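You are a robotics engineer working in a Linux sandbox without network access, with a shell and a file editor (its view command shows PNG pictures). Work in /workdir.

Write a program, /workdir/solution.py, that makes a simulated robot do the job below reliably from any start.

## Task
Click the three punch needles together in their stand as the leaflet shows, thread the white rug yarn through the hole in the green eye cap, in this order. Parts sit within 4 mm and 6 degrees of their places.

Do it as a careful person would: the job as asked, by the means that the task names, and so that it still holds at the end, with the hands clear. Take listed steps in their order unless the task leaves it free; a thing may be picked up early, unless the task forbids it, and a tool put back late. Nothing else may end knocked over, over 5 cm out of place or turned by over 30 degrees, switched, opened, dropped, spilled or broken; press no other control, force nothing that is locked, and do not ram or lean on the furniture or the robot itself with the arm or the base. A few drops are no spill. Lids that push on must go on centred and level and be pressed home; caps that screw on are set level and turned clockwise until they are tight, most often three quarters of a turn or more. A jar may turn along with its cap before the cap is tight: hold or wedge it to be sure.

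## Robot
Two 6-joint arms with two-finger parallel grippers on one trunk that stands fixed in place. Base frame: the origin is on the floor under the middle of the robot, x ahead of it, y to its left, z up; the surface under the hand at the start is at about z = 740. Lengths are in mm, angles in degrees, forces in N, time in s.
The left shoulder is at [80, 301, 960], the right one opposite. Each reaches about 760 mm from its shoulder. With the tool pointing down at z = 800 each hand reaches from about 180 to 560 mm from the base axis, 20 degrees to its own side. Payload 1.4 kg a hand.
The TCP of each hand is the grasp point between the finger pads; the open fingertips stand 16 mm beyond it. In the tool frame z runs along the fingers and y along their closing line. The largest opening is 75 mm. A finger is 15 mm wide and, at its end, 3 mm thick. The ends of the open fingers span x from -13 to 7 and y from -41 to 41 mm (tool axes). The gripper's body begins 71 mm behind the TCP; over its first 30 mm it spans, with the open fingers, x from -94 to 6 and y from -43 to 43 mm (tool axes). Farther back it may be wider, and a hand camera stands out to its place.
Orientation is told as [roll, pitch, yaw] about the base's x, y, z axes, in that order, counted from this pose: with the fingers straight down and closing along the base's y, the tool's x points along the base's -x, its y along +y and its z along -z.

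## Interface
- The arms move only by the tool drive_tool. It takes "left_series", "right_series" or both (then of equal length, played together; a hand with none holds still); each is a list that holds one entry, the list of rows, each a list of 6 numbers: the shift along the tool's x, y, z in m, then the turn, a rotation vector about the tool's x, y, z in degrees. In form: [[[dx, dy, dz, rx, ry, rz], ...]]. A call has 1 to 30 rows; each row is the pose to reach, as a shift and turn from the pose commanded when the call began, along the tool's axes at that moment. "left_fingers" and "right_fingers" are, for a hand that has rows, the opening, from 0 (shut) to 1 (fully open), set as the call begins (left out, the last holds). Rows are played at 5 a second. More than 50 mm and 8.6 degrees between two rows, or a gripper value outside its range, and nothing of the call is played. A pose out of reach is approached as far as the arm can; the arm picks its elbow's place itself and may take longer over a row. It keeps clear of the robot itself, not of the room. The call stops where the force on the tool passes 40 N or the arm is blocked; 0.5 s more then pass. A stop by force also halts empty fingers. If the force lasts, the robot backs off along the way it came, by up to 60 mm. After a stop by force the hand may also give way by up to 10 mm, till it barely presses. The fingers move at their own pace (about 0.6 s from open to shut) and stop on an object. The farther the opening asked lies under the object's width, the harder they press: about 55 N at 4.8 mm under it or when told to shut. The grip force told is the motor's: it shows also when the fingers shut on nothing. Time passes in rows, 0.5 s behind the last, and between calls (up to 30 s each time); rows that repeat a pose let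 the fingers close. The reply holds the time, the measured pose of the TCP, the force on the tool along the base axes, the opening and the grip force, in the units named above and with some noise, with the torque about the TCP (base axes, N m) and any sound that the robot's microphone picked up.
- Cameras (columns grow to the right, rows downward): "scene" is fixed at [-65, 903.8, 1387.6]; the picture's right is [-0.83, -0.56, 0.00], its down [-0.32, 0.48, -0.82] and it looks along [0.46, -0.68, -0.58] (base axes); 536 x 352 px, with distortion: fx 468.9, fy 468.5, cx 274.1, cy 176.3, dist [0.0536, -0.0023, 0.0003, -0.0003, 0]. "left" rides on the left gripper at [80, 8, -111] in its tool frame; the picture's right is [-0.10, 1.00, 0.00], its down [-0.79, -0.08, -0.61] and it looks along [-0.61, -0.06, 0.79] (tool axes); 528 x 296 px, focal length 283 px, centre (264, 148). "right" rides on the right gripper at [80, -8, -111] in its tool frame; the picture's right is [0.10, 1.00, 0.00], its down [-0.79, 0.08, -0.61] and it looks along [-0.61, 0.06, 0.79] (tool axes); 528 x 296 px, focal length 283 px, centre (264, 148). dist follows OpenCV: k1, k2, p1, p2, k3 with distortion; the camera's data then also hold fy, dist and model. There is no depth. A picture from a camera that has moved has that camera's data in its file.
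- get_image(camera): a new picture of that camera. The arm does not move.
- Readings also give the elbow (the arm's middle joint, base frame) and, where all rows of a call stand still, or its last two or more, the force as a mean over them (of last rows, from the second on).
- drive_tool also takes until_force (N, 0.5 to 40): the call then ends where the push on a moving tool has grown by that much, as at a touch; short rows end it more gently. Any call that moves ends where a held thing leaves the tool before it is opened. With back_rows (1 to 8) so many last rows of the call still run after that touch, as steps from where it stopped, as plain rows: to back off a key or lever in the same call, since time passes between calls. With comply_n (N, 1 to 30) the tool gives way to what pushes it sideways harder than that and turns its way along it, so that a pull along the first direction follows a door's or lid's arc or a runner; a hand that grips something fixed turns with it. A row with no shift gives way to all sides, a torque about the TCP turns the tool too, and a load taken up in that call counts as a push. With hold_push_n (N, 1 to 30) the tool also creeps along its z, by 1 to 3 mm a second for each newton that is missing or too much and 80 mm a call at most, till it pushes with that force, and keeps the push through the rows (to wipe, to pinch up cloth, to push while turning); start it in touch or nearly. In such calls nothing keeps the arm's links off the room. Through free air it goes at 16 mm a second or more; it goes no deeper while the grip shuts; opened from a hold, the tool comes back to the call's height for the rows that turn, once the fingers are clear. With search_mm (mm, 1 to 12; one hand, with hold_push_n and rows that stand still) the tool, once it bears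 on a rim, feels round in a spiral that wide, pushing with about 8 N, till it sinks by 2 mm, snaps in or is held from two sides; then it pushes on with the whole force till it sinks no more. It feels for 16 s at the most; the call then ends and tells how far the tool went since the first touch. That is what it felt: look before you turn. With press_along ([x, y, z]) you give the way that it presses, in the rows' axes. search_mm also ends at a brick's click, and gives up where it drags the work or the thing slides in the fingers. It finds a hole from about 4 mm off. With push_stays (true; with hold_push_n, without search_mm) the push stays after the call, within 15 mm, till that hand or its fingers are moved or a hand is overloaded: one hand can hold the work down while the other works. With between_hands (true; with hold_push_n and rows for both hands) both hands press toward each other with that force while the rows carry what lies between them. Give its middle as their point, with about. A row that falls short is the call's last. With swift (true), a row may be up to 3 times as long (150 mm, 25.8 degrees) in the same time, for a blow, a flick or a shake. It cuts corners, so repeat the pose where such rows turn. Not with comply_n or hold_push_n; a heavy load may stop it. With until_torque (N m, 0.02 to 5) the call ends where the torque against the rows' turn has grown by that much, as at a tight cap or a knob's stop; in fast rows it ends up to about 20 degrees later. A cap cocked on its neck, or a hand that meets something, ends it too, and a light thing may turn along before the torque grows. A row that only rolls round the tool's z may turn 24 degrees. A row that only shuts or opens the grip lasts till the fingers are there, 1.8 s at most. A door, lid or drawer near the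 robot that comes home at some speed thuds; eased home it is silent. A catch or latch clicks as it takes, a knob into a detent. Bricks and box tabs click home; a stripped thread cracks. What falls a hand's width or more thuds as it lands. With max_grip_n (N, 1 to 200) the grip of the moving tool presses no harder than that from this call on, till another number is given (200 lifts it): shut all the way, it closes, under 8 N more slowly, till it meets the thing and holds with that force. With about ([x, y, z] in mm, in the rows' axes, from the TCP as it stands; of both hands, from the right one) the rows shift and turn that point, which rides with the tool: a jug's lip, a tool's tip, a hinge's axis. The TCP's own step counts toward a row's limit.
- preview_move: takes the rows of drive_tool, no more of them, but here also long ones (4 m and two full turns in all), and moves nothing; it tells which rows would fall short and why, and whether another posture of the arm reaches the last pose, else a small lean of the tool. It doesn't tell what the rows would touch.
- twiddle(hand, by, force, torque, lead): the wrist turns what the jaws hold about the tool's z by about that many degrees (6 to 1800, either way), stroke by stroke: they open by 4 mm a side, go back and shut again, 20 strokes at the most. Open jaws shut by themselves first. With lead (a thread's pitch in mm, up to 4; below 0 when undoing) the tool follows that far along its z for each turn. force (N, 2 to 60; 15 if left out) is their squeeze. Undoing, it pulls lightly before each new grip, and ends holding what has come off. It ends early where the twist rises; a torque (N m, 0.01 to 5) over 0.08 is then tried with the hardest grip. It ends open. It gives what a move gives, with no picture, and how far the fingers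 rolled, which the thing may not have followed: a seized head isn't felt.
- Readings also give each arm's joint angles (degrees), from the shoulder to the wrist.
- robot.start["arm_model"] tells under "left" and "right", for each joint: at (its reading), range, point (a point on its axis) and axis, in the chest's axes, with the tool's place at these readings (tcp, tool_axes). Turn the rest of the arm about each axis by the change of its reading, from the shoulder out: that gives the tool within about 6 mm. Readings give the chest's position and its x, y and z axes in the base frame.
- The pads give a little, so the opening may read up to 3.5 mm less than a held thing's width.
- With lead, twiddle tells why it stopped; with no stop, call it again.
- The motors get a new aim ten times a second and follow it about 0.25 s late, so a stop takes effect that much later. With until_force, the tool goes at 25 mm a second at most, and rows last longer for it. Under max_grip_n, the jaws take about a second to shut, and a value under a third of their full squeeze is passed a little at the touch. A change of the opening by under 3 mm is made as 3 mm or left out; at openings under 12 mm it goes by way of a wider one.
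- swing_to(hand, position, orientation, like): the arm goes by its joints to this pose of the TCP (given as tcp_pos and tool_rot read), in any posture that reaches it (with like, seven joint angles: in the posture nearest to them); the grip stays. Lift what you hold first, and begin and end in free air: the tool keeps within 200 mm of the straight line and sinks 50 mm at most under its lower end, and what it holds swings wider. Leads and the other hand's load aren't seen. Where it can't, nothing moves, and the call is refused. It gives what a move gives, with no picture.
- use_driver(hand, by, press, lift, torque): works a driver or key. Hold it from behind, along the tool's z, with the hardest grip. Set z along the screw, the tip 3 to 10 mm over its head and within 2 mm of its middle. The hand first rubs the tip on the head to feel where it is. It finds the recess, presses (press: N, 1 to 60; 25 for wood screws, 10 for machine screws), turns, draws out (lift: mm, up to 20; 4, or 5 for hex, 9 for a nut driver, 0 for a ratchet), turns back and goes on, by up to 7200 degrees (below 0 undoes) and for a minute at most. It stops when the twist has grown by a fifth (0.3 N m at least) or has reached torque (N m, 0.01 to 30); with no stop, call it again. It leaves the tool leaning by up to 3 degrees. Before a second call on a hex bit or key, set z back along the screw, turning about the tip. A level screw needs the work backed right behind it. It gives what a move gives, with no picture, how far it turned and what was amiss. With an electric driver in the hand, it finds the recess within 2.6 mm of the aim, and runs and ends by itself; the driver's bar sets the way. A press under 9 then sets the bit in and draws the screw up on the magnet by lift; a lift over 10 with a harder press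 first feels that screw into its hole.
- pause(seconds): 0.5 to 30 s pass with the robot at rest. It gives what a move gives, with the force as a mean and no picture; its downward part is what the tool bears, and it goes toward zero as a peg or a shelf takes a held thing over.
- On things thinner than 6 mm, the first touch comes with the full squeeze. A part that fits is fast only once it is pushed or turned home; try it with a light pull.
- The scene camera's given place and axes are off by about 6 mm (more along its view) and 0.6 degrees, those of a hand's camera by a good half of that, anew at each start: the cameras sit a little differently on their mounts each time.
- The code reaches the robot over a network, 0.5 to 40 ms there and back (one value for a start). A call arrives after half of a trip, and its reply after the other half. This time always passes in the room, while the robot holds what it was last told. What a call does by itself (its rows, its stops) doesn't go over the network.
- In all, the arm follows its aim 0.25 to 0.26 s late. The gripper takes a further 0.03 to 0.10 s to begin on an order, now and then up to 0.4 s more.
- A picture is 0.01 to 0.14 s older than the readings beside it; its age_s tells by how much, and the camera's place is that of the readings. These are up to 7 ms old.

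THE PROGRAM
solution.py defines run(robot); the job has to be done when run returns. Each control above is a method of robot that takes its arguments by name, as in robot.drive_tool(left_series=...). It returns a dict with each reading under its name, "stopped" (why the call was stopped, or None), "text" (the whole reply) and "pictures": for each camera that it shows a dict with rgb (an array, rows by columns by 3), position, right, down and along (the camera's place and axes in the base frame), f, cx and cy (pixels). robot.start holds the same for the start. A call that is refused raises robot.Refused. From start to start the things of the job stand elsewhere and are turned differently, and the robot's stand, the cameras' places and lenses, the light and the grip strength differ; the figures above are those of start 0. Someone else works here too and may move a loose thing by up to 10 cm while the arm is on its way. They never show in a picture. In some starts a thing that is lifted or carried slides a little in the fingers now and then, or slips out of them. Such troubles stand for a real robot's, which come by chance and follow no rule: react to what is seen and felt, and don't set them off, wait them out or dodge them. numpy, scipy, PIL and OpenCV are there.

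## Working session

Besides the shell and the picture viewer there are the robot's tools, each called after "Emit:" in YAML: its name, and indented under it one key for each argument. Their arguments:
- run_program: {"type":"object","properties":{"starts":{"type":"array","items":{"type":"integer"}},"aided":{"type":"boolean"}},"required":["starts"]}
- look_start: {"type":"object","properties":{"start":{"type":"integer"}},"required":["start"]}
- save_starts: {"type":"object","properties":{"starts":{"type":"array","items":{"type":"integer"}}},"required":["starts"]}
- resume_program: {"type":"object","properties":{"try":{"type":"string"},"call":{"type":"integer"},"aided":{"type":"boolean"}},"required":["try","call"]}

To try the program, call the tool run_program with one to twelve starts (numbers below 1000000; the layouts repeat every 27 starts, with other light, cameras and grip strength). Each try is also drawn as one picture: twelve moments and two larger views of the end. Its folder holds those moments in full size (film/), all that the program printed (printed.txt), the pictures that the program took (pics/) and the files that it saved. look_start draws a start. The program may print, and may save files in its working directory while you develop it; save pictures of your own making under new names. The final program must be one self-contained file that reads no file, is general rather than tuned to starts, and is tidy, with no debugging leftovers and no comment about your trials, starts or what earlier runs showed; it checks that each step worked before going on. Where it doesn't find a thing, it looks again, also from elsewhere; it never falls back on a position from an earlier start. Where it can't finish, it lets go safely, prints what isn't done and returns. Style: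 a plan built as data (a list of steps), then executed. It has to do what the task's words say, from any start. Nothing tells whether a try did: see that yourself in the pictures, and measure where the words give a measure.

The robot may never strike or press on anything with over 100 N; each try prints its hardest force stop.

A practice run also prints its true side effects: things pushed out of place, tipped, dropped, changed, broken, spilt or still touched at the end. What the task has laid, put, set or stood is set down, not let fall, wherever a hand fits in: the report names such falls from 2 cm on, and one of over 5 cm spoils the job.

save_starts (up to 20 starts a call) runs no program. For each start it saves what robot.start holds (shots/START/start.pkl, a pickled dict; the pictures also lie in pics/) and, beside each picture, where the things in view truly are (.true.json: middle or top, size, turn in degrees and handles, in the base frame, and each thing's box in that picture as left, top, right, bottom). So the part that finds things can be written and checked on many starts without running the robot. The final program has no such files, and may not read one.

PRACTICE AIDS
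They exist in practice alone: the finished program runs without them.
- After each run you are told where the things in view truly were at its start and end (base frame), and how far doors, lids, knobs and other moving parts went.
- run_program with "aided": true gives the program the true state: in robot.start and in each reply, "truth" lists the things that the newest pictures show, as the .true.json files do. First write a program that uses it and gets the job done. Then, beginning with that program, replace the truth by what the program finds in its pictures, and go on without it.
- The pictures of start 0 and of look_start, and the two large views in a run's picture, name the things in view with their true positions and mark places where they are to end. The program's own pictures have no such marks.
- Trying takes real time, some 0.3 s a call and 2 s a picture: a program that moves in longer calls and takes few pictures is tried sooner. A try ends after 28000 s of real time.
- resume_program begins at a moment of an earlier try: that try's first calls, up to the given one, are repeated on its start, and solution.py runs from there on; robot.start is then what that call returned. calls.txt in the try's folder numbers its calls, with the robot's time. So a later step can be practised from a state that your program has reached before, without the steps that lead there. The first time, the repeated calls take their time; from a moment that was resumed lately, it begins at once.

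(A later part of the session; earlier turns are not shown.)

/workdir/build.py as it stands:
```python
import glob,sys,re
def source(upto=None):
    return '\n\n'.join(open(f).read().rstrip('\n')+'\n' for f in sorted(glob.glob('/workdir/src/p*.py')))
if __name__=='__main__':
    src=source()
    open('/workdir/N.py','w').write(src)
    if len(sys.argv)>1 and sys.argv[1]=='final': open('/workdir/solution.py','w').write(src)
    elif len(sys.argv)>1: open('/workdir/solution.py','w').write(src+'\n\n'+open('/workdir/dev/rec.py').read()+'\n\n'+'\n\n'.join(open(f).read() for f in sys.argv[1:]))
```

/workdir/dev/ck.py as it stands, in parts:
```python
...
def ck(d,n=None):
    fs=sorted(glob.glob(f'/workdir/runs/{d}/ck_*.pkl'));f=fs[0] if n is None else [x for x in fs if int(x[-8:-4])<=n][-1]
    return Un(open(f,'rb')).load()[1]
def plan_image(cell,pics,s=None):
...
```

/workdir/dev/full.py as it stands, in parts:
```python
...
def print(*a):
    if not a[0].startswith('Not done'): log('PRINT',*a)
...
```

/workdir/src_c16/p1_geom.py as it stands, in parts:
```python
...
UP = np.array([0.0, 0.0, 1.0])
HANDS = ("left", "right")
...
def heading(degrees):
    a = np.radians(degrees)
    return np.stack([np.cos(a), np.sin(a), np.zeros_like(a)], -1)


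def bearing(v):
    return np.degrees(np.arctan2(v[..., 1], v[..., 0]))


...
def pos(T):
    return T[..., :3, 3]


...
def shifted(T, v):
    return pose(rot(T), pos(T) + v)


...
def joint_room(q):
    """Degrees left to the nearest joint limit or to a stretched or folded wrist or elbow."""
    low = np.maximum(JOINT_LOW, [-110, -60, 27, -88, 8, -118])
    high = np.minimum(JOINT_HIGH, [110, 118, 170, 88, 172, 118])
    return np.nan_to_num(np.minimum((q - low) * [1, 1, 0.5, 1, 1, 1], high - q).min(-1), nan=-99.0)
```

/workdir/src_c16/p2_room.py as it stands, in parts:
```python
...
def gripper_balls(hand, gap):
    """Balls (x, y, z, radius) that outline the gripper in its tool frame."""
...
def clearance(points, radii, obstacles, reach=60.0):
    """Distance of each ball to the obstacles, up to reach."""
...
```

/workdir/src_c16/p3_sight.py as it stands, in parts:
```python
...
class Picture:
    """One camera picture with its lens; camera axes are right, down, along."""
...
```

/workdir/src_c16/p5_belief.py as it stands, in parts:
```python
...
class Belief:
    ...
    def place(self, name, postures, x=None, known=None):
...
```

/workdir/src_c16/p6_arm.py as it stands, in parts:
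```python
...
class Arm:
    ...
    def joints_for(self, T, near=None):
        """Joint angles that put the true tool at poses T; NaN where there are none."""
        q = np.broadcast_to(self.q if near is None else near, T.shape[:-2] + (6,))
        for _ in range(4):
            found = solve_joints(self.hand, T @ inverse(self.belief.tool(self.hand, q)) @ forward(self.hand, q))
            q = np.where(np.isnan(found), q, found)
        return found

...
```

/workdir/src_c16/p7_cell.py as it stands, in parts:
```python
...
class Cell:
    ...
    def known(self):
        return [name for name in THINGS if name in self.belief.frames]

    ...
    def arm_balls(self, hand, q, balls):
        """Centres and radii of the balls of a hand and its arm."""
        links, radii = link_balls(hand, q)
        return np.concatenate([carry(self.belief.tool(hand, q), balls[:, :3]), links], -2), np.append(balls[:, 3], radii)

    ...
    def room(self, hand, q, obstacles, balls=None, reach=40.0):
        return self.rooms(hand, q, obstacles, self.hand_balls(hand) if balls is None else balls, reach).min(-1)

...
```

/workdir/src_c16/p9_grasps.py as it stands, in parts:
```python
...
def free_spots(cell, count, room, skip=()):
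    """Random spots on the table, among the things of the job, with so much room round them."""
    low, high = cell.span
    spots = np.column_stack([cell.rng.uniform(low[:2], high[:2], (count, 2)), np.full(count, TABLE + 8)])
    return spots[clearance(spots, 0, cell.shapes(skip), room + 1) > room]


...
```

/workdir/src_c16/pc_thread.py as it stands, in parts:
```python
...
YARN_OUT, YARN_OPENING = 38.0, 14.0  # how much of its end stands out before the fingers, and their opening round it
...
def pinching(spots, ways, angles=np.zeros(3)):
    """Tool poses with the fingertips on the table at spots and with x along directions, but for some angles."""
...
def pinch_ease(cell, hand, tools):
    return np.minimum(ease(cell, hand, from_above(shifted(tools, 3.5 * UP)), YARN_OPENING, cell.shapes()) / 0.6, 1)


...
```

```bash
cd /workdir && cat src/pa*
```

```text
# ---------------------------------------------------------------- taking, seating and clicking a part

PRESS_FORCES = (5, 9, 12, 15, 17, 19, 21, 24, 27, 30, 30)
EASY_ENOUGH = 0.22
SLIDING = (3.5, 0.1, 3.5, 0.3, 9, 0)  # mm and degrees by which a part may shift in the fingers


def read_eye(cell, name, hands=HANDS):
    """Look at a cap from above and turn its frame along the hole of its eye."""
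    target = carry(cell.place(name), EYE_CENTRE * UP)
    picture = cell.view(target, (0, 40), hands, lambda sights: 1 / (1 + (angle_between(sights, -UP) / 12) ** 2))
    if name not in picture.found:
        return False
    cell.belief.roll(name, eye_roll(picture, cell.place(name), PARTS[name].colour))
    return True


def tally(pictures, name):
    """How many pictures have found a thing, and how many have missed it."""
    return sum(name in picture.found for picture in pictures), sum(name in picture.missed for picture in pictures)


def seen_in_place(cell, name):
    """Whether a part shows where it is believed to be, from any of a few sides."""
    target, rate = carry(cell.place(name), cell.thing(name).middles().mean(0)), lambda sights: 1
    slants = (0, 45) if cell.parent(name) is None else (0, 30) if PARTS[name].kind == "point" else (48, 70)
    for _ in range(4):
        picture = cell.view(target, slants, rate=rate)
        if name in picture.found:
            return True
        rate = from_elsewhere(picture, target)
    return False


def check_place(cell, name):
    """Make sure by sight that a part is where it should be, and else give up its place."""
    if not seen_in_place(cell, name):
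        cell.check_stand(2 if cell.parent(name) else math.inf)
        cell.forget(name)
        raise Trouble(f"the {name} is not where it should be")


def close_on(cell, name, grasp):
    """Come down round a part, looking at it on the way, and shut the fingers on it."""
    hand, arm, grip, hold = grasp.hand, cell.arms[grasp.hand], grasp.grip, hold_for(grasp.grip, grasp.pitch)

    def target(height):
        return raised(as_gripped(cell.place(name), grip, grasp.roll) @ inverse(hold), height)

    for checked in (False, True):
        cell.park(OTHER[hand])
        arm.set_fingers(grip.opening)
        cell.go(hand, arm.joints_for(target(HOVER)))
        missed = name in cell.look(hand).missed
        if checked or not (cell.stand_misses if cell.parent(name) else missed):
            break
        check_place(cell, name)
    arm.slide(*[target(CLEAR)] * grip.spare, target(10))
    cell.look(hand)
    arm.slide(target(1), free=False)
    arm.settle(target(-1.5 * grip.spare), grip.pad, 1.0, give=3.5 + 1.5 * grip.spare)
    arm.grip = grip
    arm.set_fingers(0)
    arm.hold_still(2)
    if not max(grip.width - 3.5, 1) < arm.gap < grip.width + 1.5 + abs(grip.skew) / 3:
        arm.bumps.append(arm.tool)
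        raise Trouble(f"the fingers did not shut on the {name}")


def let_go(cell, hand, opening):
    """Open a hand and lift it clear."""
    arm = cell.arms[hand]
    arm.set_fingers(opening)
    arm.slide(*from_above(arm.tool)[1:])


def check_hold(cell, name):
    """Make sure that a part is still in the fingers."""
    arm = cell.arms[cell.parent(name)]
    if arm.gap < arm.grip.width / 3:
        cell.forget(name)
        raise Trouble(f"the {name} slipped out of the fingers")
    cell.belief.loosen(name, (0.25, 0.02, 0.25, 0.05, 0.7, 0))


def pick(cell, name, grasp):
    arm = cell.arms[grasp.hand]
    close_on(cell, name, grasp)
    hold = inverse(arm.tool) @ as_gripped(cell.place(name), grasp.grip, grasp.roll)
    hold = pose(about(1, math.degrees(math.atan2(hold[0, 2], hold[2, 2]))), pos(hold) * [1, 0, 1])
    cell.belief.put(name, hold, (1, 0.4, 1, 0.7, 3, 0.01), grasp.hand)
    cell.clicked.discard(name)
    arm.slide(shifted(arm.tool, HOVER * UP))
    check_hold(cell, name)
    cell.look(grasp.hand, new_hold=True)


def sink(arm, target, point, down_to):
    """Lower a point of the tool in short steps to a height over its target; gives the height that it got to."""
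    for _ in range(14):
        height = -arm.miss(target(0), point)[2]
        if height < down_to or arm.force[2] > 7:
            break
        arm.creep(target(max(height - 2.5, down_to - 1.2)), point, rows=3)
    return height


def lay_down(cell, name, place):
    """Set a held part down on the table."""
    hand, part = cell.parent(name), PARTS[name]
    arm = cell.arms[hand]

    def target(height):
        return shifted(place @ inverse(cell.belief.relative(name)), height * UP)

    cell.go(hand, arm.joints_for(target(HOVER)))
    check_hold(cell, name)
    cell.look(hand)
    arm.slide(target(6))
    sink(arm, target, arm.grip.pad, 1.8)
    cell.belief.put(name, *resting(part, place))
    let_go(cell, hand, arm.grip.opening)


def bring_watcher(cell, hand, spot, lowered):
    """Have the other hand's camera look at a spot from the side, clear of a hand on its way down; gives the cameras."""
    arm = cell.arms[hand]
    own = pos(arm.tool @ cell.belief.mounts[hand])
    keep_off = cell.arm_shapes(hand) + arm_shapes(hand, arm.joints_for(lowered), lowered, arm.grip.opening) + [Rod(own, spot, 0)]

    def rate(sights):
        return (0.3 + norm(np.cross(sights, unit(spot - own))) ** 2) * np.minimum(0.4 - sights[:, 2], 1)

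    return [OTHER[hand], hand] if cell.bring_camera(spot, (35, 80), (OTHER[hand],), rate, keep_off) else [hand]


def seat(cell, name, grasp):
    """Lower a held part onto what it belongs on, watched by the other hand's camera, and let go of it."""
    hand, part, support = cell.parent(name), PARTS[name], support_of(name)
    arm, watcher, snaps = cell.arms[hand], OTHER[hand], cell.arms[hand].snaps
    scores = sum(seat_options(cell, hand, name, hold) * weight
                 for hold, weight in ((cell.belief.relative(name), 1), (hold_for(grasp.grip, grasp.pitch), 0.1)))
    scores = ndimage.uniform_filter1d(scores, 3, mode="wrap") * (scores > 0)
    roll = ROLLS[np.argmax(scores * (ROLLS % 180 == grasp.roll % 180) if part.kind == "cap" else scores)]
    enter, aim, enough = {"point": (NEEDLE[part.colour], 7, 14), "handle": (10, 2.2, 3.7), "cap": (7, 2.2, 3.7)}[part.kind]

    def target(height):
        return shifted(rolled(seat_of(cell, name), roll) @ inverse(cell.belief.relative(name)), height * UP)

    def mouth():
        return carry(cell.belief.relative(name), [0, 0, part.stages[0, 0]])

    cell.go(hand, arm.joints_for(target(enter + 25)))
    for attempt in range(3):
        check_hold(cell, name)
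        cell.look(hand)
        arm.slide(target(enter + 12))
        eyes = bring_watcher(cell, hand, carry(arm.tool, mouth()) - 6 * UP, target(0))
        pictures = [cell.look(eye) for eye in eyes]
        if attempt or not any(name in picture.found for picture in pictures[:1 if name in pictures[0].missed else 2]):
            cell.belief.loosen(name, SLIDING)
            if not any([name in cell.look(eye, new_hold=True).found for eye in eyes[::-1]]):
                raise Trouble(f"the {name} does not sit in the fingers as it did")
        cell.check_stand()
        for _ in range(2):
            arm.settle(target(enter + 4), mouth(), 0.8)
            check_hold(cell, name)
            pictures += [cell.look(eye) for eye in eyes]
        found, missed = tally(pictures[-4:], name)
        if missed > 2 and not found:
            continue
        arm.settle(target(enter + 3), mouth(), 1.0)
        if part.kind == "point":
            arm.slide(target(enter - 7), free=False, pace=4)
            if -arm.miss(target(enter - 7), mouth())[2] < 4:
                arm.slide(target(8), free=False, pace=6)
        if sink(arm, target, mouth(), aim) < enough:
            break
        arm.slide(target(enter + 15))
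    else:
        raise Trouble(f"the {name} does not go on")
    check_hold(cell, name)
    arm.set_fingers(GRIPS[part.kind].opening)
    cell.belief.put(name, seat_on_support(name), (0.5, 0.5, 0.1 if part.kind == "point" else 1, 0.8, 0.8, 0.01), support)
    cell.park(watcher)
    arm.slide(shifted(arm.tool, HOVER * UP))
    if arm.snaps > snaps:
        cell.clicked.add(name)


def make_handy(cell, name, colours):
    """Move a part to a better place while that is possible, if the needles of some colours would bar the way to it."""
    feet = [carry(cell.place("stand"), [*HOLES[colour], 0]) for colour in colours]
    needles = [Rod(foot, foot + 110 * UP, 14) for foot in feet]
    for _ in range(2):
        if name not in cell.known():
            locate(cell, name)
        with cell.supposing(needles):
            later = best_score(pick_grasps(cell, name))
        grasps = pick_grasps(cell, name) if later < EASY_ENOUGH else []
        if not grasps or grasps[0].score < 1.5 * later:
            return
        locate(cell, name)
        grasps, table = pick_grasps(cell, name), seat_table(cell, name)
        with cell.supposing(needles):
            rated = relay_places(cell, name, table)
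        if grasps and (relay := plan_relay(cell, name, grasps, rated))[0].score > later:
            pick(cell, name, relay[0])
            lay_down(cell, name, relay[1])


def found_on_seat(cell, name):
    """Whether a part sits where it belongs; one that was lost from sight near there is looked for again."""
    seat_spot = pos(seat_of(cell, name))
    if name not in cell.known() and norm(cell.last_seen.get(name, np.zeros(3)) - seat_spot) < 60:
        cell.belief.put(name, seat_on_support(name), (1.5, 1.5, 3, 3, 3, 0.01), support_of(name))
        if not seen_in_place(cell, name) or norm(pos(cell.place(name)) - pos(seat_of(cell, name))) > 5:
            cell.forget(name)
    return cell.is_seated(name)


def check_support(cell, name):
    """Make sure that what a part belongs on is still in its place."""
    if support_of(name) in PARTS and not found_on_seat(cell, name):
        check_place(cell, support_of(name))


def shove(cell, way):
    """Come down behind a thing with shut fingers and push it along."""
    arm, back, end = cell.arms[way.hand], -RUN_UP * unit(way.push), shifted(way.tool, way.push)
    cell.park(OTHER[way.hand])
    arm.set_fingers(0)
    cell.go(way.hand, arm.joints_for(raised(shifted(way.tool, back), HOVER)))
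    cell.look(way.hand)
    arm.slide(*from_above(shifted(way.tool, back))[1::-1])
    arm.slide(end, free=False, pace=4)
    for _ in range(3):
        arm.creep(end, FINGER_TIP.mean(0), LAX, 4)
    arm.slide(*from_above(shifted(end, back)))


def best_shove(cell, name, shape, gains):
    """Of some pushes, each with the ease of a grasp after it, the one that is best all in all; None if none is easy."""
    offers = [(plan_shove(cell, hand, name, shape, push), later) for push, later in gains for hand in HANDS]
    offers = [(both(2 * way.score, later), way) for way, later in offers if way.score > 0.05]
    return max(offers, key=lambda offer: offer[0], default=(0, None))[1]


def block_pushes(cell):
    """Pushes that take the point block to a free place not far from where it stood, and its shape there."""
    block = cell.furniture["point block"][0]
    corners = np.array(list(itertools.product(np.linspace(-0.5, 0.5, 25), np.linspace(-0.5, 0.5, 7), [-0.3]))) * block.size
    for way in np.vstack([rot(block.place).T[:2], -rot(block.place).T[:2]]):
        length = min(SHOVE, SHOVE - (pos(block.place) - cell.block_home) @ way)
        moved = Box(shifted(block.place, length * way), block.size)
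        spots = carry(moved.place, corners)
        if (length > 12 and norm(pos(moved.place) - cell.block_home) < SHOVE + 3
                and clearance(spots[block.distance(spots) > 4], 0, cell.shapes(["point block"])).min() > 0):
            yield length * way, moved


def shove_block(cell, name, present):
    """Push the point block a little aside, if that makes a part beside it much easier to take; tells whether it did."""
    block, gains = cell.furniture["point block"][0], []
    if present > 0.15 or block.distance(pos(cell.place(name))) > 140:
        return False
    for push, moved in block_pushes(cell):
        with cell.supposing([moved], "point block"):
            gains.append((push, best_score(pick_grasps(cell, name))))
    if way := best_shove(cell, "point block", block, [gain for gain in gains if gain[1] > 2 * present]):
        moved = Box(shifted(block.place, way.push), block.size)
        cell.furniture["point block"] = [block, moved]
        shove(cell, way)
        cell.furniture["point block"] = [moved]
        find_block(cell)
    return bool(way)


def shove_part(cell, name, present):
    """Push a part that the fingers can hardly get round to where they can; tells whether it did."""
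    if present > 0.02:
        return False
    balls, gains = part_balls(PARTS[name], cell.place(name)), []
    for push in SHOVE * heading(np.arange(0, 360, 30)):
        if clearance(balls[:, :3] + [[push / 2], [push]], balls[:, 3], cell.shapes([name])).min() > -3:
            gains.append((push, best_score(pick_grasps(cell, name, push)) + 0.01 * (push[0] < -SHOVE / 3)))
    gains = sorted((gain for gain in gains if gain[1] > 2 * present), key=lambda gain: -gain[1])
    if way := best_shove(cell, name, cell.shape(name), gains[:5]):
        shove(cell, way)
        cell.belief.put(name, *resting(PARTS[name], shifted(cell.place(name), way.push)))
    return bool(way)


def get_at(cell, name):
    """Find a loose part and, if need be, make room round it; gives the grasps by which it can be taken."""
    for shoves_left in (2, 1, 0):
        locate(cell, name)
        if PARTS[name].kind == "cap":
            read_eye(cell, name)
        grasps, may_shove = pick_grasps(cell, name), shoves_left and pos(cell.place(name))[2] < TABLE + 30
        if not (may_shove and any(action(cell, name, best_score(grasps)) for action in (shove_block, shove_part))):
            break
    if not grasps:
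        raise Trouble(f"no hand can get at the {name}")
    return grasps


def take_to_seat(cell, name):
    """Take a part, if need be by way of a better place on the table, and seat it."""
    for relays_left in (2, 1, 0):
        grasps, table = get_at(cell, name), seat_table(cell, name)
        grasp = best_direct(grasps, table)
        if grasp.score > EASY_ENOUGH or not relays_left:
            break
        carrier, place = plan_relay(cell, name, grasps, relay_places(cell, name, table))
        if carrier.score < 0.5 * min(grasps[0].score, EASY_ENOUGH):
            carrier, place = plan_relay(cell, name, grasps, relay_places(cell, name, table, 6000))
        if carrier.score < 1.5 * grasp.score:
            break
        pick(cell, name, carrier)
        lay_down(cell, name, place)
    if grasp.score <= 0:
        raise Trouble(f"no hand can both take and seat the {name}")
    pick(cell, name, grasp)
    seat(cell, name, grasp)


def set_in_place(cell, name):
    if not found_on_seat(cell, name):
        take_to_seat(cell, name)
    check_place(cell, name)


def click(cell, name):
    """Press a part home until it is heard to snap in."""
    if name in cell.clicked:
        return
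    grasp, grip = plan_press(cell, name), PRESS_GRIPS[PARTS[name].kind]
    arm = cell.arms[grasp.hand]
    close_on(cell, name, grasp)
    rest, goal, snaps = arm.aim.copy(), arm.tool, arm.snaps
    for force in PRESS_FORCES:
        arm.lean(force, goal, grip.pad)
        if arm.snaps > snaps:
            cell.clicked.add(name)
            break
    arm.send(np.linspace(arm.aim, rest, 6)[1:])
    let_go(cell, grasp.hand, grip.opening)
    cell.belief.put(name, seat_on_support(name), (0.2, 0.2, 0.2, 0.3, 0.3, 0.01), support_of(name))
    if name not in cell.clicked:
        check_place(cell, name)
        raise Trouble(f"the {name} did not click")


def eye_error(cell, name):
    """By how many degrees a cap's eye is turned from standing across the stand, as the middle one of three looks."""
    errors = []
    for _ in range(5):
        if len(errors) < 3 and read_eye(cell, name):
            errors.append(bearing(rot(cell.place(name))[:, 0]) - bearing(rot(cell.place("stand"))[:, 0]))
    if not errors:
        check_place(cell, name)
        raise Trouble(f"the eye of the {name} cannot be made out")
    cell.belief.put(name, seat_on_support(name), (0.2, 0.2, 0.2, 0.3, 0.3, 0.01), support_of(name))
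    return wrap(errors[0] + np.median(wrap(np.subtract(errors, errors[0]), 180)), 180)


def square_eye(cell, name):
    """Turn a needle by its cap until the eye stands as the leaflet shows it."""
    grip = PRESS_GRIPS["cap"]
    for allowed in (2.2, 2.2, 2.4, 2.6, 2.8, 3, 3.2, 3.5):
        error = eye_error(cell, name)
        if abs(error) < allowed:
            return
        grasp = plan_press(cell, name)
        arm = cell.arms[grasp.hand]
        close_on(cell, name, grasp)
        pivot = at(*carry(arm.tool, grip.pad))
        turns = np.linspace(0, -np.clip(error, -20, 20), 2 + int(min(abs(error), 20) / 5))[1:]
        for goal in rolled(pivot, turns) @ inverse(pivot) @ arm.tool:
            arm.creep(goal, grip.pad, rows=4)
        let_go(cell, grasp.hand, grip.opening)
    raise Trouble(f"the eye of the {name} does not come square")
```

```bash
cd /workdir && grep -n "known\|PRINT" runs/042_start133/log.txt | head -6 | cut -c1-400; ls runs/042_start133/ck_* | head -20; cat dev/ck.py; cat src/p8_survey.py | sed -n 215,365p
```

```text
19:PRINT Could not look the table over: the stand is not to be found
50:known 9 missing {'red point'} furniture ['leaflet', 'skein', 'point block', 'handle rest', 'beyond'] 0 yarn (array([532., -48., 742.]), 486)
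282:PRINT Could not take the end of the yarn: there is no place to lay the yarn
288:PRINT While clearing the right hand: there is no place to lay the yarn
293:PRINT While clearing the right hand: there is no place to lay the yarn
298:PRINT While clearing the right hand: there is no place to lay the yarn
runs/042_start133/ck_0088.pkl
runs/042_start133/ck_0159.pkl
runs/042_start133/ck_0224.pkl
runs/042_start133/ck_0242.pkl
runs/042_start133/ck_0314.pkl
runs/042_start133/ck_0330.pkl
runs/042_start133/ck_0337.pkl
runs/042_start133/ck_0366.pkl
runs/042_start133/ck_0394.pkl
runs/042_start133/ck_0422.pkl
runs/042_start133/ck_0450.pkl
runs/042_start133/ck_0480.pkl
runs/042_start133/ck_0514.pkl
runs/042_start133/ck_0542.pkl
from looks import *
import glob,plot,os
def ck(d,n=None):
    fs=sorted(glob.glob(f'/workdir/runs/{d}/ck_*.pkl'));f=fs[0] if n is None else [x for x in fs if int(x[-8:-4])<=n][-1]
    return Un(open(f,'rb')).load()[1]
def plan_image(cell,pics,s=None):
    for p in pics: cell.situate(p)
    tot=w=0
    for p in pics:
        im,k=in_plan(p,p.rgb,TABLE+5);k=k**3;tot=tot+im*k[...,None];w=w+k[...,None]
    im=cv2.resize((tot/(w+1e-9)).clip(0,255).astype(np.uint8)[...,::-1],None,fx=1.5,fy=1.5)
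    px=lambda P:np.round(((np.asarray(P)[...,:2]-PLAN_CORNER)/PLAN_STEP+.5)*1.5).astype(np.int32)
    for n,shapes in list(cell.furniture.items())+[('stand',[cell.shape('stand')])]:
        for b in shapes:
            if isinstance(b,Box): cv2.polylines(im,[cv2.convexHull(px(carry(b.place,np.array(list(itertools.product((-.5,.5),repeat=3)))*b.size)))],True,{'leaflet':(255,0,0),'skein':(0,0,255),'point block':(0,160,0),'handle rest':(255,0,255)}.get(n,(0,255,255)),1)
    for n in cell.known():
        if n in PARTS: cv2.circle(im,tuple(px(pos(cell.place(n)))),9,(0,0,0),1)
    if cell.yarn is not None: cv2.polylines(im,[px(cell.yarn)],False,(0,0,255),1);cv2.circle(im,tuple(px(cell.yarn[0])),4,(255,0,0),1)
    im=np.ascontiguousarray(np.rot90(im[:,::1][::-1],1)[:, :])
    if s is not None: cv2.putText(im,str(s),(5,20),0,.7,(0,0,255),2)
    return im
def draw_boxes(cell,p,names=None,scale=1.5):
    im=cv2.resize(p.rgb.clip(0,255).astype(np.uint8)[...,::-1],None,fx=scale,fy=scale,interpolation=cv2.INTER_CUBIC)
    C=np.array(list(itertools.product((-.5,.5),repeat=3)))
    for n,shapes in cell.furniture.items():
        if names and n not in names: continue
        for b in shapes:
            if not isinstance(b,Box): continue
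            for a,c in itertools.combinations(C,2):
                if np.abs(a-c).sum()==1:
                    P=carry(b.place,np.linspace(a,c,80)*b.size);P=P[p.local(P)[:,2]>20]
                    for u in p.project(P): cv2.circle(im,tuple(int(x) for x in np.round(np.clip((u+.5)*scale-.5,-9999,9999))),1,{'leaflet':(255,0,0),'skein':(0,0,255),'point block':(0,160,0),'handle rest':(255,0,255)}.get(n,(0,255,255)),-1)
    return im
def edge_crop(cell,p,n,half=40,scale=4):
    T=cell.belief.place(n,p.postures);o=OTHER[p.camera]
    sh=[THINGS[x].shape(cell.belief.place(x,p.postures)) for x in cell.known() if x!=n]+cell.screens()+arm_shapes(o,p.postures[o],cell.arms[o].tool,cell.arms[o].gap)
    s=cell.sight(p,n,cell.belief.doubts(p,[n])[n],sh);T=p.place@s.relative;th=cell.thing(n)
    E=th.trace(p,T,2,sh);c=carry(T,th.middles().mean(0));u=np.round(p.project(c)).astype(int);im=crop(p,c,half,scale)
    px=lambda v:tuple(int(x) for x in np.round((v-u+half+.5)*scale-.5))
    own=[] if th.stages is None else [Lathe(T,th.stages+[.4,-.4,-.8])]
    for d in th.drums:
        P=carry(T,d.outline(carry(inverse(T),pos(p.place)))[0]);P=P[p.shows(P,3)];P=P[~hidden_by(sh+own,pos(p.place),P)]
        for v in p.project(P): cv2.circle(im,px(v),1,(0,0,255),-1)
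    for v,m in zip(p.project(carry(T,E.points)),E.misses(T)): cv2.circle(im,px(v),1,(0,255,0) if abs(m)<1.1 else (0,255,255),-1)
    cv2.putText(im,f'{s.hits}/{s.looked}',(3,14),0,.5,(255,255,255),1);return im
    return pose(about(2, bearings + 90) @ about(0, tilt), spots * [1, 1, 0] + (TABLE + height) * UP)


def resting(part, place, tolerance=3.0):
    """A place set onto the table where it nearly lies flat there, with the spread of its errors."""
    axis = rot(place)[:, 2]
    flat = lying(part, pos(place), bearing(axis))
    if angle_between(axis, rot(flat)[:, 2]) < (30 if part.kind == "cap" else 5) and abs(flat[2, 3] - place[2, 3]) < tolerance:
        return flat, (3, 3, 0.05, 0.05, 0.05, 0.01) if part.kind == "cap" else (3, 0.1, 3, 0.4, 4, 0.01)
    return pose(frame_along(axis), pos(place)), (3, 3, 3, 4, 4, 0.01)


def calibrate(cell, pictures):
    """Find the stand, the furniture and the parts in the survey's pictures, and with them the errors of the arms.

    The first round lets the arms' own motion tell where their cameras sit; the second begins from there.
    """
    belief = cell.belief
    own = {hand: [picture for picture in pictures if picture.camera == hand] for hand in HANDS}
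    for hand in HANDS:
        belief.mounts[hand] = fit_mount(own[hand], cell.told_mounts[hand], 3.3)
    belief.reset_arms(5.0)
    for picture in pictures:
        cell.situate(picture)
    views = [(picture, {"stand": sighting}) for picture in pictures if (sighting := spot_stand(picture))]
    if len({picture.camera for picture, _ in views}) < len(HANDS):
        raise Trouble("the stand is not in sight of both hands")
    stand = level(views[0][0].place @ views[0][1]["stand"].relative, STAND_TOP)
    belief.put("stand", stand, (60, 60, 0.2, 0.1, 0.1, 15))
    belief.absorb(views, 1.5, 6)
    for first in (True, False):
        for picture in pictures:
            cell.situate(picture)
        cell.furniture = {"leaflet": leaflet_shapes(spot_leaflet(pictures, cell.rng))}
        for name, place in spot_parts(cell, pictures, list(PARTS)).items():
            belief.put(name, *resting(PARTS[name], place, 5))
        views = [(picture, cell.sightings(picture)[0]) for picture in pictures]
        for hand in () if first else HANDS:
            belief.mounts[hand] = fit_mount(own[hand], nudge(belief.error(hand, "flange")) @ belief.mounts[hand], 1.3)
        belief.reset_arms(5.0 * first)
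        belief.put("stand", level(cell.place("stand"), STAND_TOP), (20, 20, 0.2, 0.1, 0.1, 5))
        for name in set(cell.known()) & set(PARTS):
            belief.loosen(name, np.where(np.diag(belief.cov)[belief.slots[name]] > 4, 8, 0))
        belief.absorb(views, 1.2, 6)
    for picture in pictures:
        cell.situate(picture)
    cell.furniture = spot_furniture(cell, pictures)
    cell.block_home = pos(cell.furniture["point block"][0].place)
    cell.yarn_map = YarnMap(cell, pictures)
    cell.yarn = next((end.line for end in cell.yarn_map.ends(cell)), None)
    spots = [pos(cell.place(name)) for name in cell.known()] + [pos(shapes[0].place) for shapes in cell.furniture.values()]
    mark_border(cell, [*spots, *carry(cell.furniture["point block"][0].place, BLOCK_SIZE * [[-0.5], [0.5]])])
    cell.span = np.minimum(np.min(spots, 0) + [25, 0, 0], pos(stand) - [110, 200, 0]), np.minimum(np.max(spots, 0), 620)


def take_survey(cell):
    """Pictures of the whole table, and by each hand of the stand, with open and with shut fingers."""
    for hand in HANDS:
        cell.park(hand)
        cell.arms[hand].set_fingers(0)
    x, y, _ = WORK_AREA.T
    pictures = sweep(cell, WORK_AREA, np.where((x < 760) & (y > -350) & (y < 660), 1, 0.3), 14)
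    seen = [(sighting.hits, picture.place @ sighting.relative) for picture in pictures if (sighting := spot_stand(picture))]
    if not seen:
        raise Trouble("the stand is not to be found")
    rings = STAND.middles()[::2, None] + 35 * heading(np.arange(0, 360, 60))
    rings = carry(max(seen, key=lambda pair: pair[0])[1], rings.reshape(-1, 3))
    for hand, opening in itertools.product(sorted(HANDS, key=lambda hand: hand != pictures[-1].camera), (0, FULL_GAP)):
        cell.arms[hand].set_fingers(opening)
        pictures += sweep(cell, rings, np.ones(len(rings)), 2, (260, 450), (hand,), together=True)
    return pictures


def survey(cell):
    """Learn where everything is."""
    calibrate(cell, take_survey(cell))


def find_stand(cell):
    """Find the stand anew by its rings, with what stands in it, if the latest pictures have missed it."""
    if not cell.stand_misses:
        return
    last = cell.place("stand")
    with cell.supposing([Box(last, STAND_SIZE + [200, 200, 230])]):
        points = carry(last, cell.rng.uniform(-1, 1, (150, 3)) * [190, 130, 0])
        pictures = sweep(cell, points, np.ones(len(points)), 5, (300, 480))
    plans = [in_plan(picture, np.dstack([picture.likeness(colour) for colour in COLOURS]), STAND_TOP) for picture in pictures]
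    maps = sum(image * weight[..., None] for image, weight in plans) / (0.02 + sum(weight for _, weight in plans))[..., None]
    ring = heading(np.arange(0, 360, 15))[:, :2]
    points = np.vstack([HOLES[colour] + radius * ring for colour in COLOURS for radius in (14, 23)])
    weights = np.repeat(np.kron(np.eye(3), [[1], [-0.6]]), len(ring), 0)
    place = match_plan(maps, points, lambda yaw: weights, bearing(rot(last)[:, 0]) + np.arange(-45, 46, 3), cell.rng)
    cell.belief.put("stand", level(place, STAND_TOP), (3, 3, 0.2, 0.1, 0.1, 2))
    views = [(picture, cell.sightings(picture)[0]) for picture in pictures]
    if sum("stand" in found for _, found in views) < 2:
        cell.belief.put("stand", last, (3, 3, 0.2, 0.1, 0.1, 2))
        raise Trouble("the stand is not to be found")
    cell.belief.absorb(views, 1.0, 4)
    cell.stand_misses = 0


def find_block(cell):
    """Find the point block anew near where it is believed to be."""
    last = cell.furniture["point block"][0]
    points = carry(last.place, cell.rng.uniform(-1, 1, (80, 3)) * [95, 50, 0] + last.size[2] / 2 * UP)
    pictures = sweep(cell, points, np.ones(len(points)), 4, (240, 400), together=True)
    block = spot_block(pictures, [cell.shape("stand"), *cell.furniture["skein"], *cell.furniture["leaflet"]], cell.rng)
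    if norm(pos(block.place) - pos(last.place)) < 40:
        cell.furniture["point block"] = [block]


def note_parts(cell, pictures, name):
    """Look for a part in pictures, along with any of its colour whose place is not known."""
    names = [other for other in PARTS if other == name or other not in cell.known()]
    found = spot_parts(cell, pictures, names)
    for other, place in found.items():
        for mistaken in cell.known():
            if mistaken in PARTS and cell.parent(mistaken) is None and norm(pos(cell.place(mistaken)) - pos(place)) < 12:
                cell.forget(mistaken)
        cell.belief.put(other, *resting(PARTS[other], place))
    if found:
        cell.belief.absorb([(picture, cell.sightings(picture, list(found))[0]) for picture in pictures], 1.0, 4)
        mark_border(cell, [pos(place) for place in found.values()])
    return name in found


def from_elsewhere(picture, target):
    """A rating of lines of sight that likes those far from the one of a picture."""
    return lambda sights: np.minimum(angle_between(sights, target - pos(picture.place)) / 35, 1) ** 2


def confirm_part(cell, name):
    """Make a loose part out afresh in two close pictures, or forget it."""
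    target = pos(cell.place(name))
    pictures = [cell.view(target, (0, 40))]
    pictures.append(cell.view(target, (0, 50), (pictures[0].camera,), from_elsewhere(pictures[0], target)))
    if note_parts(cell, pictures, name) and norm(pos(cell.place(name)) - target) < 45:
        return True
    if name in cell.known():
        cell.forget(name)
    return False


def locate(cell, name):
    """Find a loose part: where it was, round there, or anywhere on the table."""
    if name in cell.known() and confirm_part(cell, name):
        return
    for pictures in searches(cell, cell.last_seen.get(name)):
        if note_parts(cell, pictures, name) and confirm_part(cell, name):
            return
    raise Trouble(f"the {name} is not to be found")
```

```bash
cd /workdir && export OMP_NUM_THREADS=1 OPENBLAS_NUM_THREADS=1 && python3 build.py >/dev/null && cd dev && cat > t_lay.py <<'E'
from ck import *
cell=ck('042_start133',366)
hand,skein,pinch=cell.yarn_hand,pos(cell.furniture['skein'][0].place),cell.pinch
print(pinch,cell.span,skein.round(),{k:len(v) for k,v in cell.furniture.items()})
spots=free_spots(cell,4000,55);print(len(spots));extra=pinch.tail-YARN_OUT
ways = heading(bearing(spots - skein) + cell.rng.uniform(-65, 65, len(spots)))
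places = pinching(spots - max(extra, 0) * ways, pinch.side * ways, pinch.angles * [0, 1, 0])
starts = shifted(places, 8 * UP + (extra * (ways + UP) if extra > 29 else -50 * ways))
a,b=pinch_ease(cell,hand,places),pinch_ease(cell,hand,starts)
print((a>0).sum(),(b>0).sum(),((a>0)&(b>0)).sum())
print(spots.min(0),spots.max(0))
for p in (0,-10,-20,-30,30):
    places = pinching(spots - max(extra, 0) * ways, pinch.side * ways, np.array([0,p,0]));print(p,(pinch_ease(cell,hand,places)>0).sum())
im=plan_image(cell,[Picture.__new__(Picture)][:0] or []) if 0 else None
E
timeout 300 python3 t_lay.py; sed -n 1,20p /workdir/runs/042_start133/log.txt | tail -9 | cut -c1-200; cat t_plan.py
```

```text
Pinch(hand='right', out=np.float64(52.0), side=1, angles=array([ -5.82, -30.27,  -0.41]), score=np.float64(0.3426233370725065), leash=np.float64(453.59999999999997), tail=np.float64(52.0)) (array([362.73,   0.06, 745.  ]), array([620.  , 527.68, 620.  ])) [727.   0. 775.] {'leaflet': 2, 'skein': 1, 'point block': 1, 'handle rest': 4, 'beyond': 2, 'virtual': 2}
524
0 0 0
[362.75   0.12 748.  ] [619.99 527.48 748.  ]
0 0
-10 0
-20 0
-30 0
30 0
  look 9 l found 0 missed [] 
  look 10 l found 0 missed [] 
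  look 11 l found 0 missed [] 
  look 12 l found 0 missed [] 
  look 13 l found 0 missed [] 
  look 14 l found 0 missed [] 
  TROUBLE the stand is not to be found
PRINT Could not look the table over: the stand is not to be found
>recover [call 36]
from looks import *
d=sys.argv[1];ks=list(map(int,sys.argv[2:]));ims=[]
for k,n,c,p,T in looks(d):
    if k in ks:
        im=np.ascontiguousarray(p.rgb.clip(0,255).astype(np.uint8)[...,::-1]);cv2.putText(im,f'{d[-3:]} {k}',(2,14),0,.5,(255,0,0),2);ims.append(im)
    if k>max(ks): break
n=3;ims+=[0*ims[0]]*(-len(ims)%n)
cv2.imwrite('/workdir/v/m.png',np.vstack([np.hstack(ims[i:i+n]) for i in range(0,len(ims),n)]))
```

```bash
cd /workdir/dev && export OMP_NUM_THREADS=1 OPENBLAS_NUM_THREADS=1 && cat >> t_lay.py <<'E'
places = pinching(spots, ways)
for h in HANDS:
    q=cell.arms[h].joints_for(places);ok=joint_room(q)>2;print(h,'reach',ok.sum(), (pinch_ease(cell,h,places)>0).sum())
    for n,s in list(cell.furniture.items()):
        print('  ',n,(cell.room(h,q[ok],s,gripper_balls(h,14))>-1).sum(), (clearance(*cell.arm_balls(h,q[ok],gripper_balls(h,14)),s,26).min(-1)>0).sum())
print({n:pos(cell.place(n)).round() for n in cell.known()})
print([(pos(s.place).round(),s.size.round()) for s in cell.furniture['beyond']+cell.furniture['skein']+cell.furniture['point block']])
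print(np.histogram2d(spots[:,0],spots[:,1],bins=[np.arange(360,660,40),np.arange(0,560,40)])[0].astype(int))
E
timeout 300 python3 t_lay.py | tail -n +10; grep -n "def mark_border" -A14 ../src/p8*; grep -n "def sweep" -A32 ../src/p8_survey.py;  grep -n "def spot_stand" -A32 ../src/p8_survey.py
```

```text
left reach 196 181
   leaflet 196 196
   skein 196 196
   point block 196 196
   handle rest 196 196
   beyond 196 196
   virtual 181 180
right reach 0 0
   leaflet 0 0
   skein 0 0
   point block 0 0
   handle rest 0 0
   beyond 0 0
   virtual 0 0
{'stand': array([500., 279., 786.]), 'blue point': array([620., 239., 748.]), 'green point': array([508., 204., 793.]), 'red handle': array([414., 187., 753.]), 'blue handle': array([406.,  19., 753.]), 'green handle': array([508., 204., 845.]), 'red cap': array([411., 331., 746.]), 'blue cap': array([342., 487., 747.]), 'green cap': array([508., 204., 889.])}
[(array([650., 844., 740.]), array([600, 400, 112])), (array([650., 892., 740.]), array([600, 400, 220])), (array([727.,   0., 775.]), array([153.,  84.,  76.])), (array([532., 502., 760.]), array([162.,  50.,  40.]))]
[[ 0  0  0  0  0  2 22  0  0 11 41  2  0]
 [ 0  0  0  0  0  0  0  0  0  0  9 58 41]
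 [ 0  0  0  0  0  0  0  0  0  0  0 16 11]
 [ 0  0  0  0  0  0  0  0  0  0  0  0  0]
 [ 0  0  0  0  0  0  0  0  0  0  0  0  0]
 [33 38 49  7  0  0  0  0  0  0  0  0  0]
 [15 14 26 27  3  0  0 10 28 21  9 10  5]]
../src/p8_a_furniture.py:102:def mark_border(cell, spots):
../src/p8_a_furniture.py-103-    """Other people's things stand farther left than any spot where one of the job has been: low at first, then higher."""
../src/p8_a_furniture.py-104-    cell.border = max(cell.border, *np.array(spots)[:, 1])
../src/p8_a_furniture.py-105-    cell.furniture["beyond"] = [Box(at(650, cell.border + gap + 200, TABLE), np.array([600, 400, 2 * height]))
../src/p8_a_furniture.py-106-                                for gap, height in ((62, 56), (110, 110))]
../src/p8_a_furniture.py-107-
../src/p8_a_furniture.py-108-
../src/p8_a_furniture.py-109-def spot_board(pictures, size, dotted, shapes, rng):
../src/p8_a_furniture.py-110-    """A wooden board by the edges of its top and the row of dots on it."""
../src/p8_a_furniture.py-111-    sides = [(np.linspace(-length / 2, length / 2, int(length / 3)), side * width / 2, k)
../src/p8_a_furniture.py-112-             for k, (length, width) in enumerate((size[:2], size[1::-1])) for side in (-1, 1)]
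../src/p8_a_furniture.py-113-    rim = np.array([((a, b), (b, a))[k] + (90 * (1 - k),) for run, b, k in sides for a in run])
../src/p8_a_furniture.py-114-    dots = np.array([(x, 0) for x in (-PEG_SPACING, 0, PEG_SPACING)])
../src/p8_a_furniture.py-115-
../src/p8_a_furniture.py-116-    def weights(yaw):
17:def sweep(cell, points, wants, count, distances=(280, 400), hands=HANDS, together=False, boxes=()):
18-    """Take pictures from the postures that best show the wanted points, bit by bit or all together."""
19-    options = [cell.viewpoints(hand, points, distances, (0, 45), 8000, cell.shapes() + cell.parked_shapes(OTHER[hand]))
20-               for hand in hands]
21-    owner = np.repeat(hands, [len(q) for q, _ in options])
22-    q, cameras = (np.concatenate(part) for part in zip(*options))
23-    gap, chosen = max(cell.arms[hand].gap for hand in hands), []
24-    worth = np.vstack([view_worth(some, points, gap, boxes) for some in np.array_split(cameras, 20)], dtype=np.float32)
25-    if together:
26-        worth *= np.mean(worth > 0, 1, keepdims=True) ** 6
27-    for _ in range(min(count, len(q))):
28-        apart = [np.minimum(1, 0.3 + norm(q[:, 3:] - q[k, 3:]) / 90) * (norm(pos(cameras) - pos(cameras[k])) > 60)
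29-                 for k in chosen]
30-        chosen.append(np.argmax(worth @ wants * np.min(apart + [np.ones(len(q))], 0)))
31-        wants *= 1 - 0.6 * worth[chosen[-1]]
32-    pictures = []
33-    for hand in sorted(set(owner[chosen]), key=lambda hand: -norm(cell.arms[hand].q - PARK)):
34-        cell.park(OTHER[hand])
35-        own = [k for k in chosen if owner[k] == hand]
36-        while own:
37-            own.sort(key=lambda k: -norm(q[k] - cell.arms[hand].q))
38-            cell.go(str(hand), q[own.pop()])
39-            pictures.append(cell.look(str(hand)))
40-    return pictures
41-
42-
43-def search(cell, points, count):
44-    """Pictures of some points on the table, past what stands about and with the fingers shut."""
45-    for hand in HANDS:
46-        if cell.arms[hand].opening:
47-            cell.park(hand)
48-            cell.arms[hand].set_fingers(0)
49-    return sweep(cell, points, np.ones(len(points)), count, (220, 380), boxes=cell.boxes())
83:def spot_stand(picture):
84-    """The stand's sighting in a picture that shows all three rings, however far off the camera's place is."""
85-    rings, eye, best = [], pos(picture.place), None
86-    for colour in COLOURS:
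87-        spots = [(picture.on_level(centre, STAND_TOP), area) for centre, area in picture.blobs(colour)]
88-        rings.append([spot for spot, area in spots if 300 < true_area(picture, spot, area) < 1500])
89-    for red, blue, green in itertools.product(*rings):
90-        if abs(norm(green - red) - 150) < 35 and norm((red + green) / 2 - blue) < 12:
91-            middle = eye + (blue - eye) * 150 / norm(green - red)
92-            guess = pose(about(2, bearing(green - red)), middle) @ at(y=-HOLES["blue"][1])
93-            place, (edges,) = fit_outline(lambda place, span: [STAND.trace(picture, place, span)], guess,
94-                                          information(10, 10, 15, 5, 5, 5), (6, 5, 3, 2))
95-            sighting = Sighting(edges, place)
96-            if sighting.hits > max(70, 0.6 * sighting.looked) and (best is None or sighting.hits > best.hits):
97-                best = sighting
98-    return best
99-
100-
101-def true_area(picture, spot, pixels):
102-    """The area square to the line of sight of so many pixels at a spot."""
103-    local = picture.local(spot)
104-    return pixels * local[2] ** 3 / norm(local) / picture.f[0] ** 2
105-
106-
107-def level(place, height):
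108-    """The upright pose nearest to a place, at a height."""
109-    return pose(about(2, bearing(rot(place)[:, 0])), [*pos(place)[:2], height])
110-
111-
112-def resting_poses(part):
113-    """The ways a part may stand, lie or lean on the table or hang on the point block."""
114-    tilts = {"point": (90, 76, 106), "handle": (93, 82, 103), "cap": (90, 135)}[part.kind]
115-    axes = [heading(h) * math.sin(math.radians(t)) + UP * math.cos(math.radians(t))
```

```bash
cd /workdir/dev && export OMP_NUM_THREADS=1 OPENBLAS_NUM_THREADS=1 && timeout 300 python3 t_plan.py 042_start133 1 2 3 4 5 6 7 8 9 10 11 12 13 14; tail -5 ../runs/042_start133/printed.txt
```

```text
END calls 542 cpu 256 fails 8 left 5 ['push the yarn into the green eye']
```

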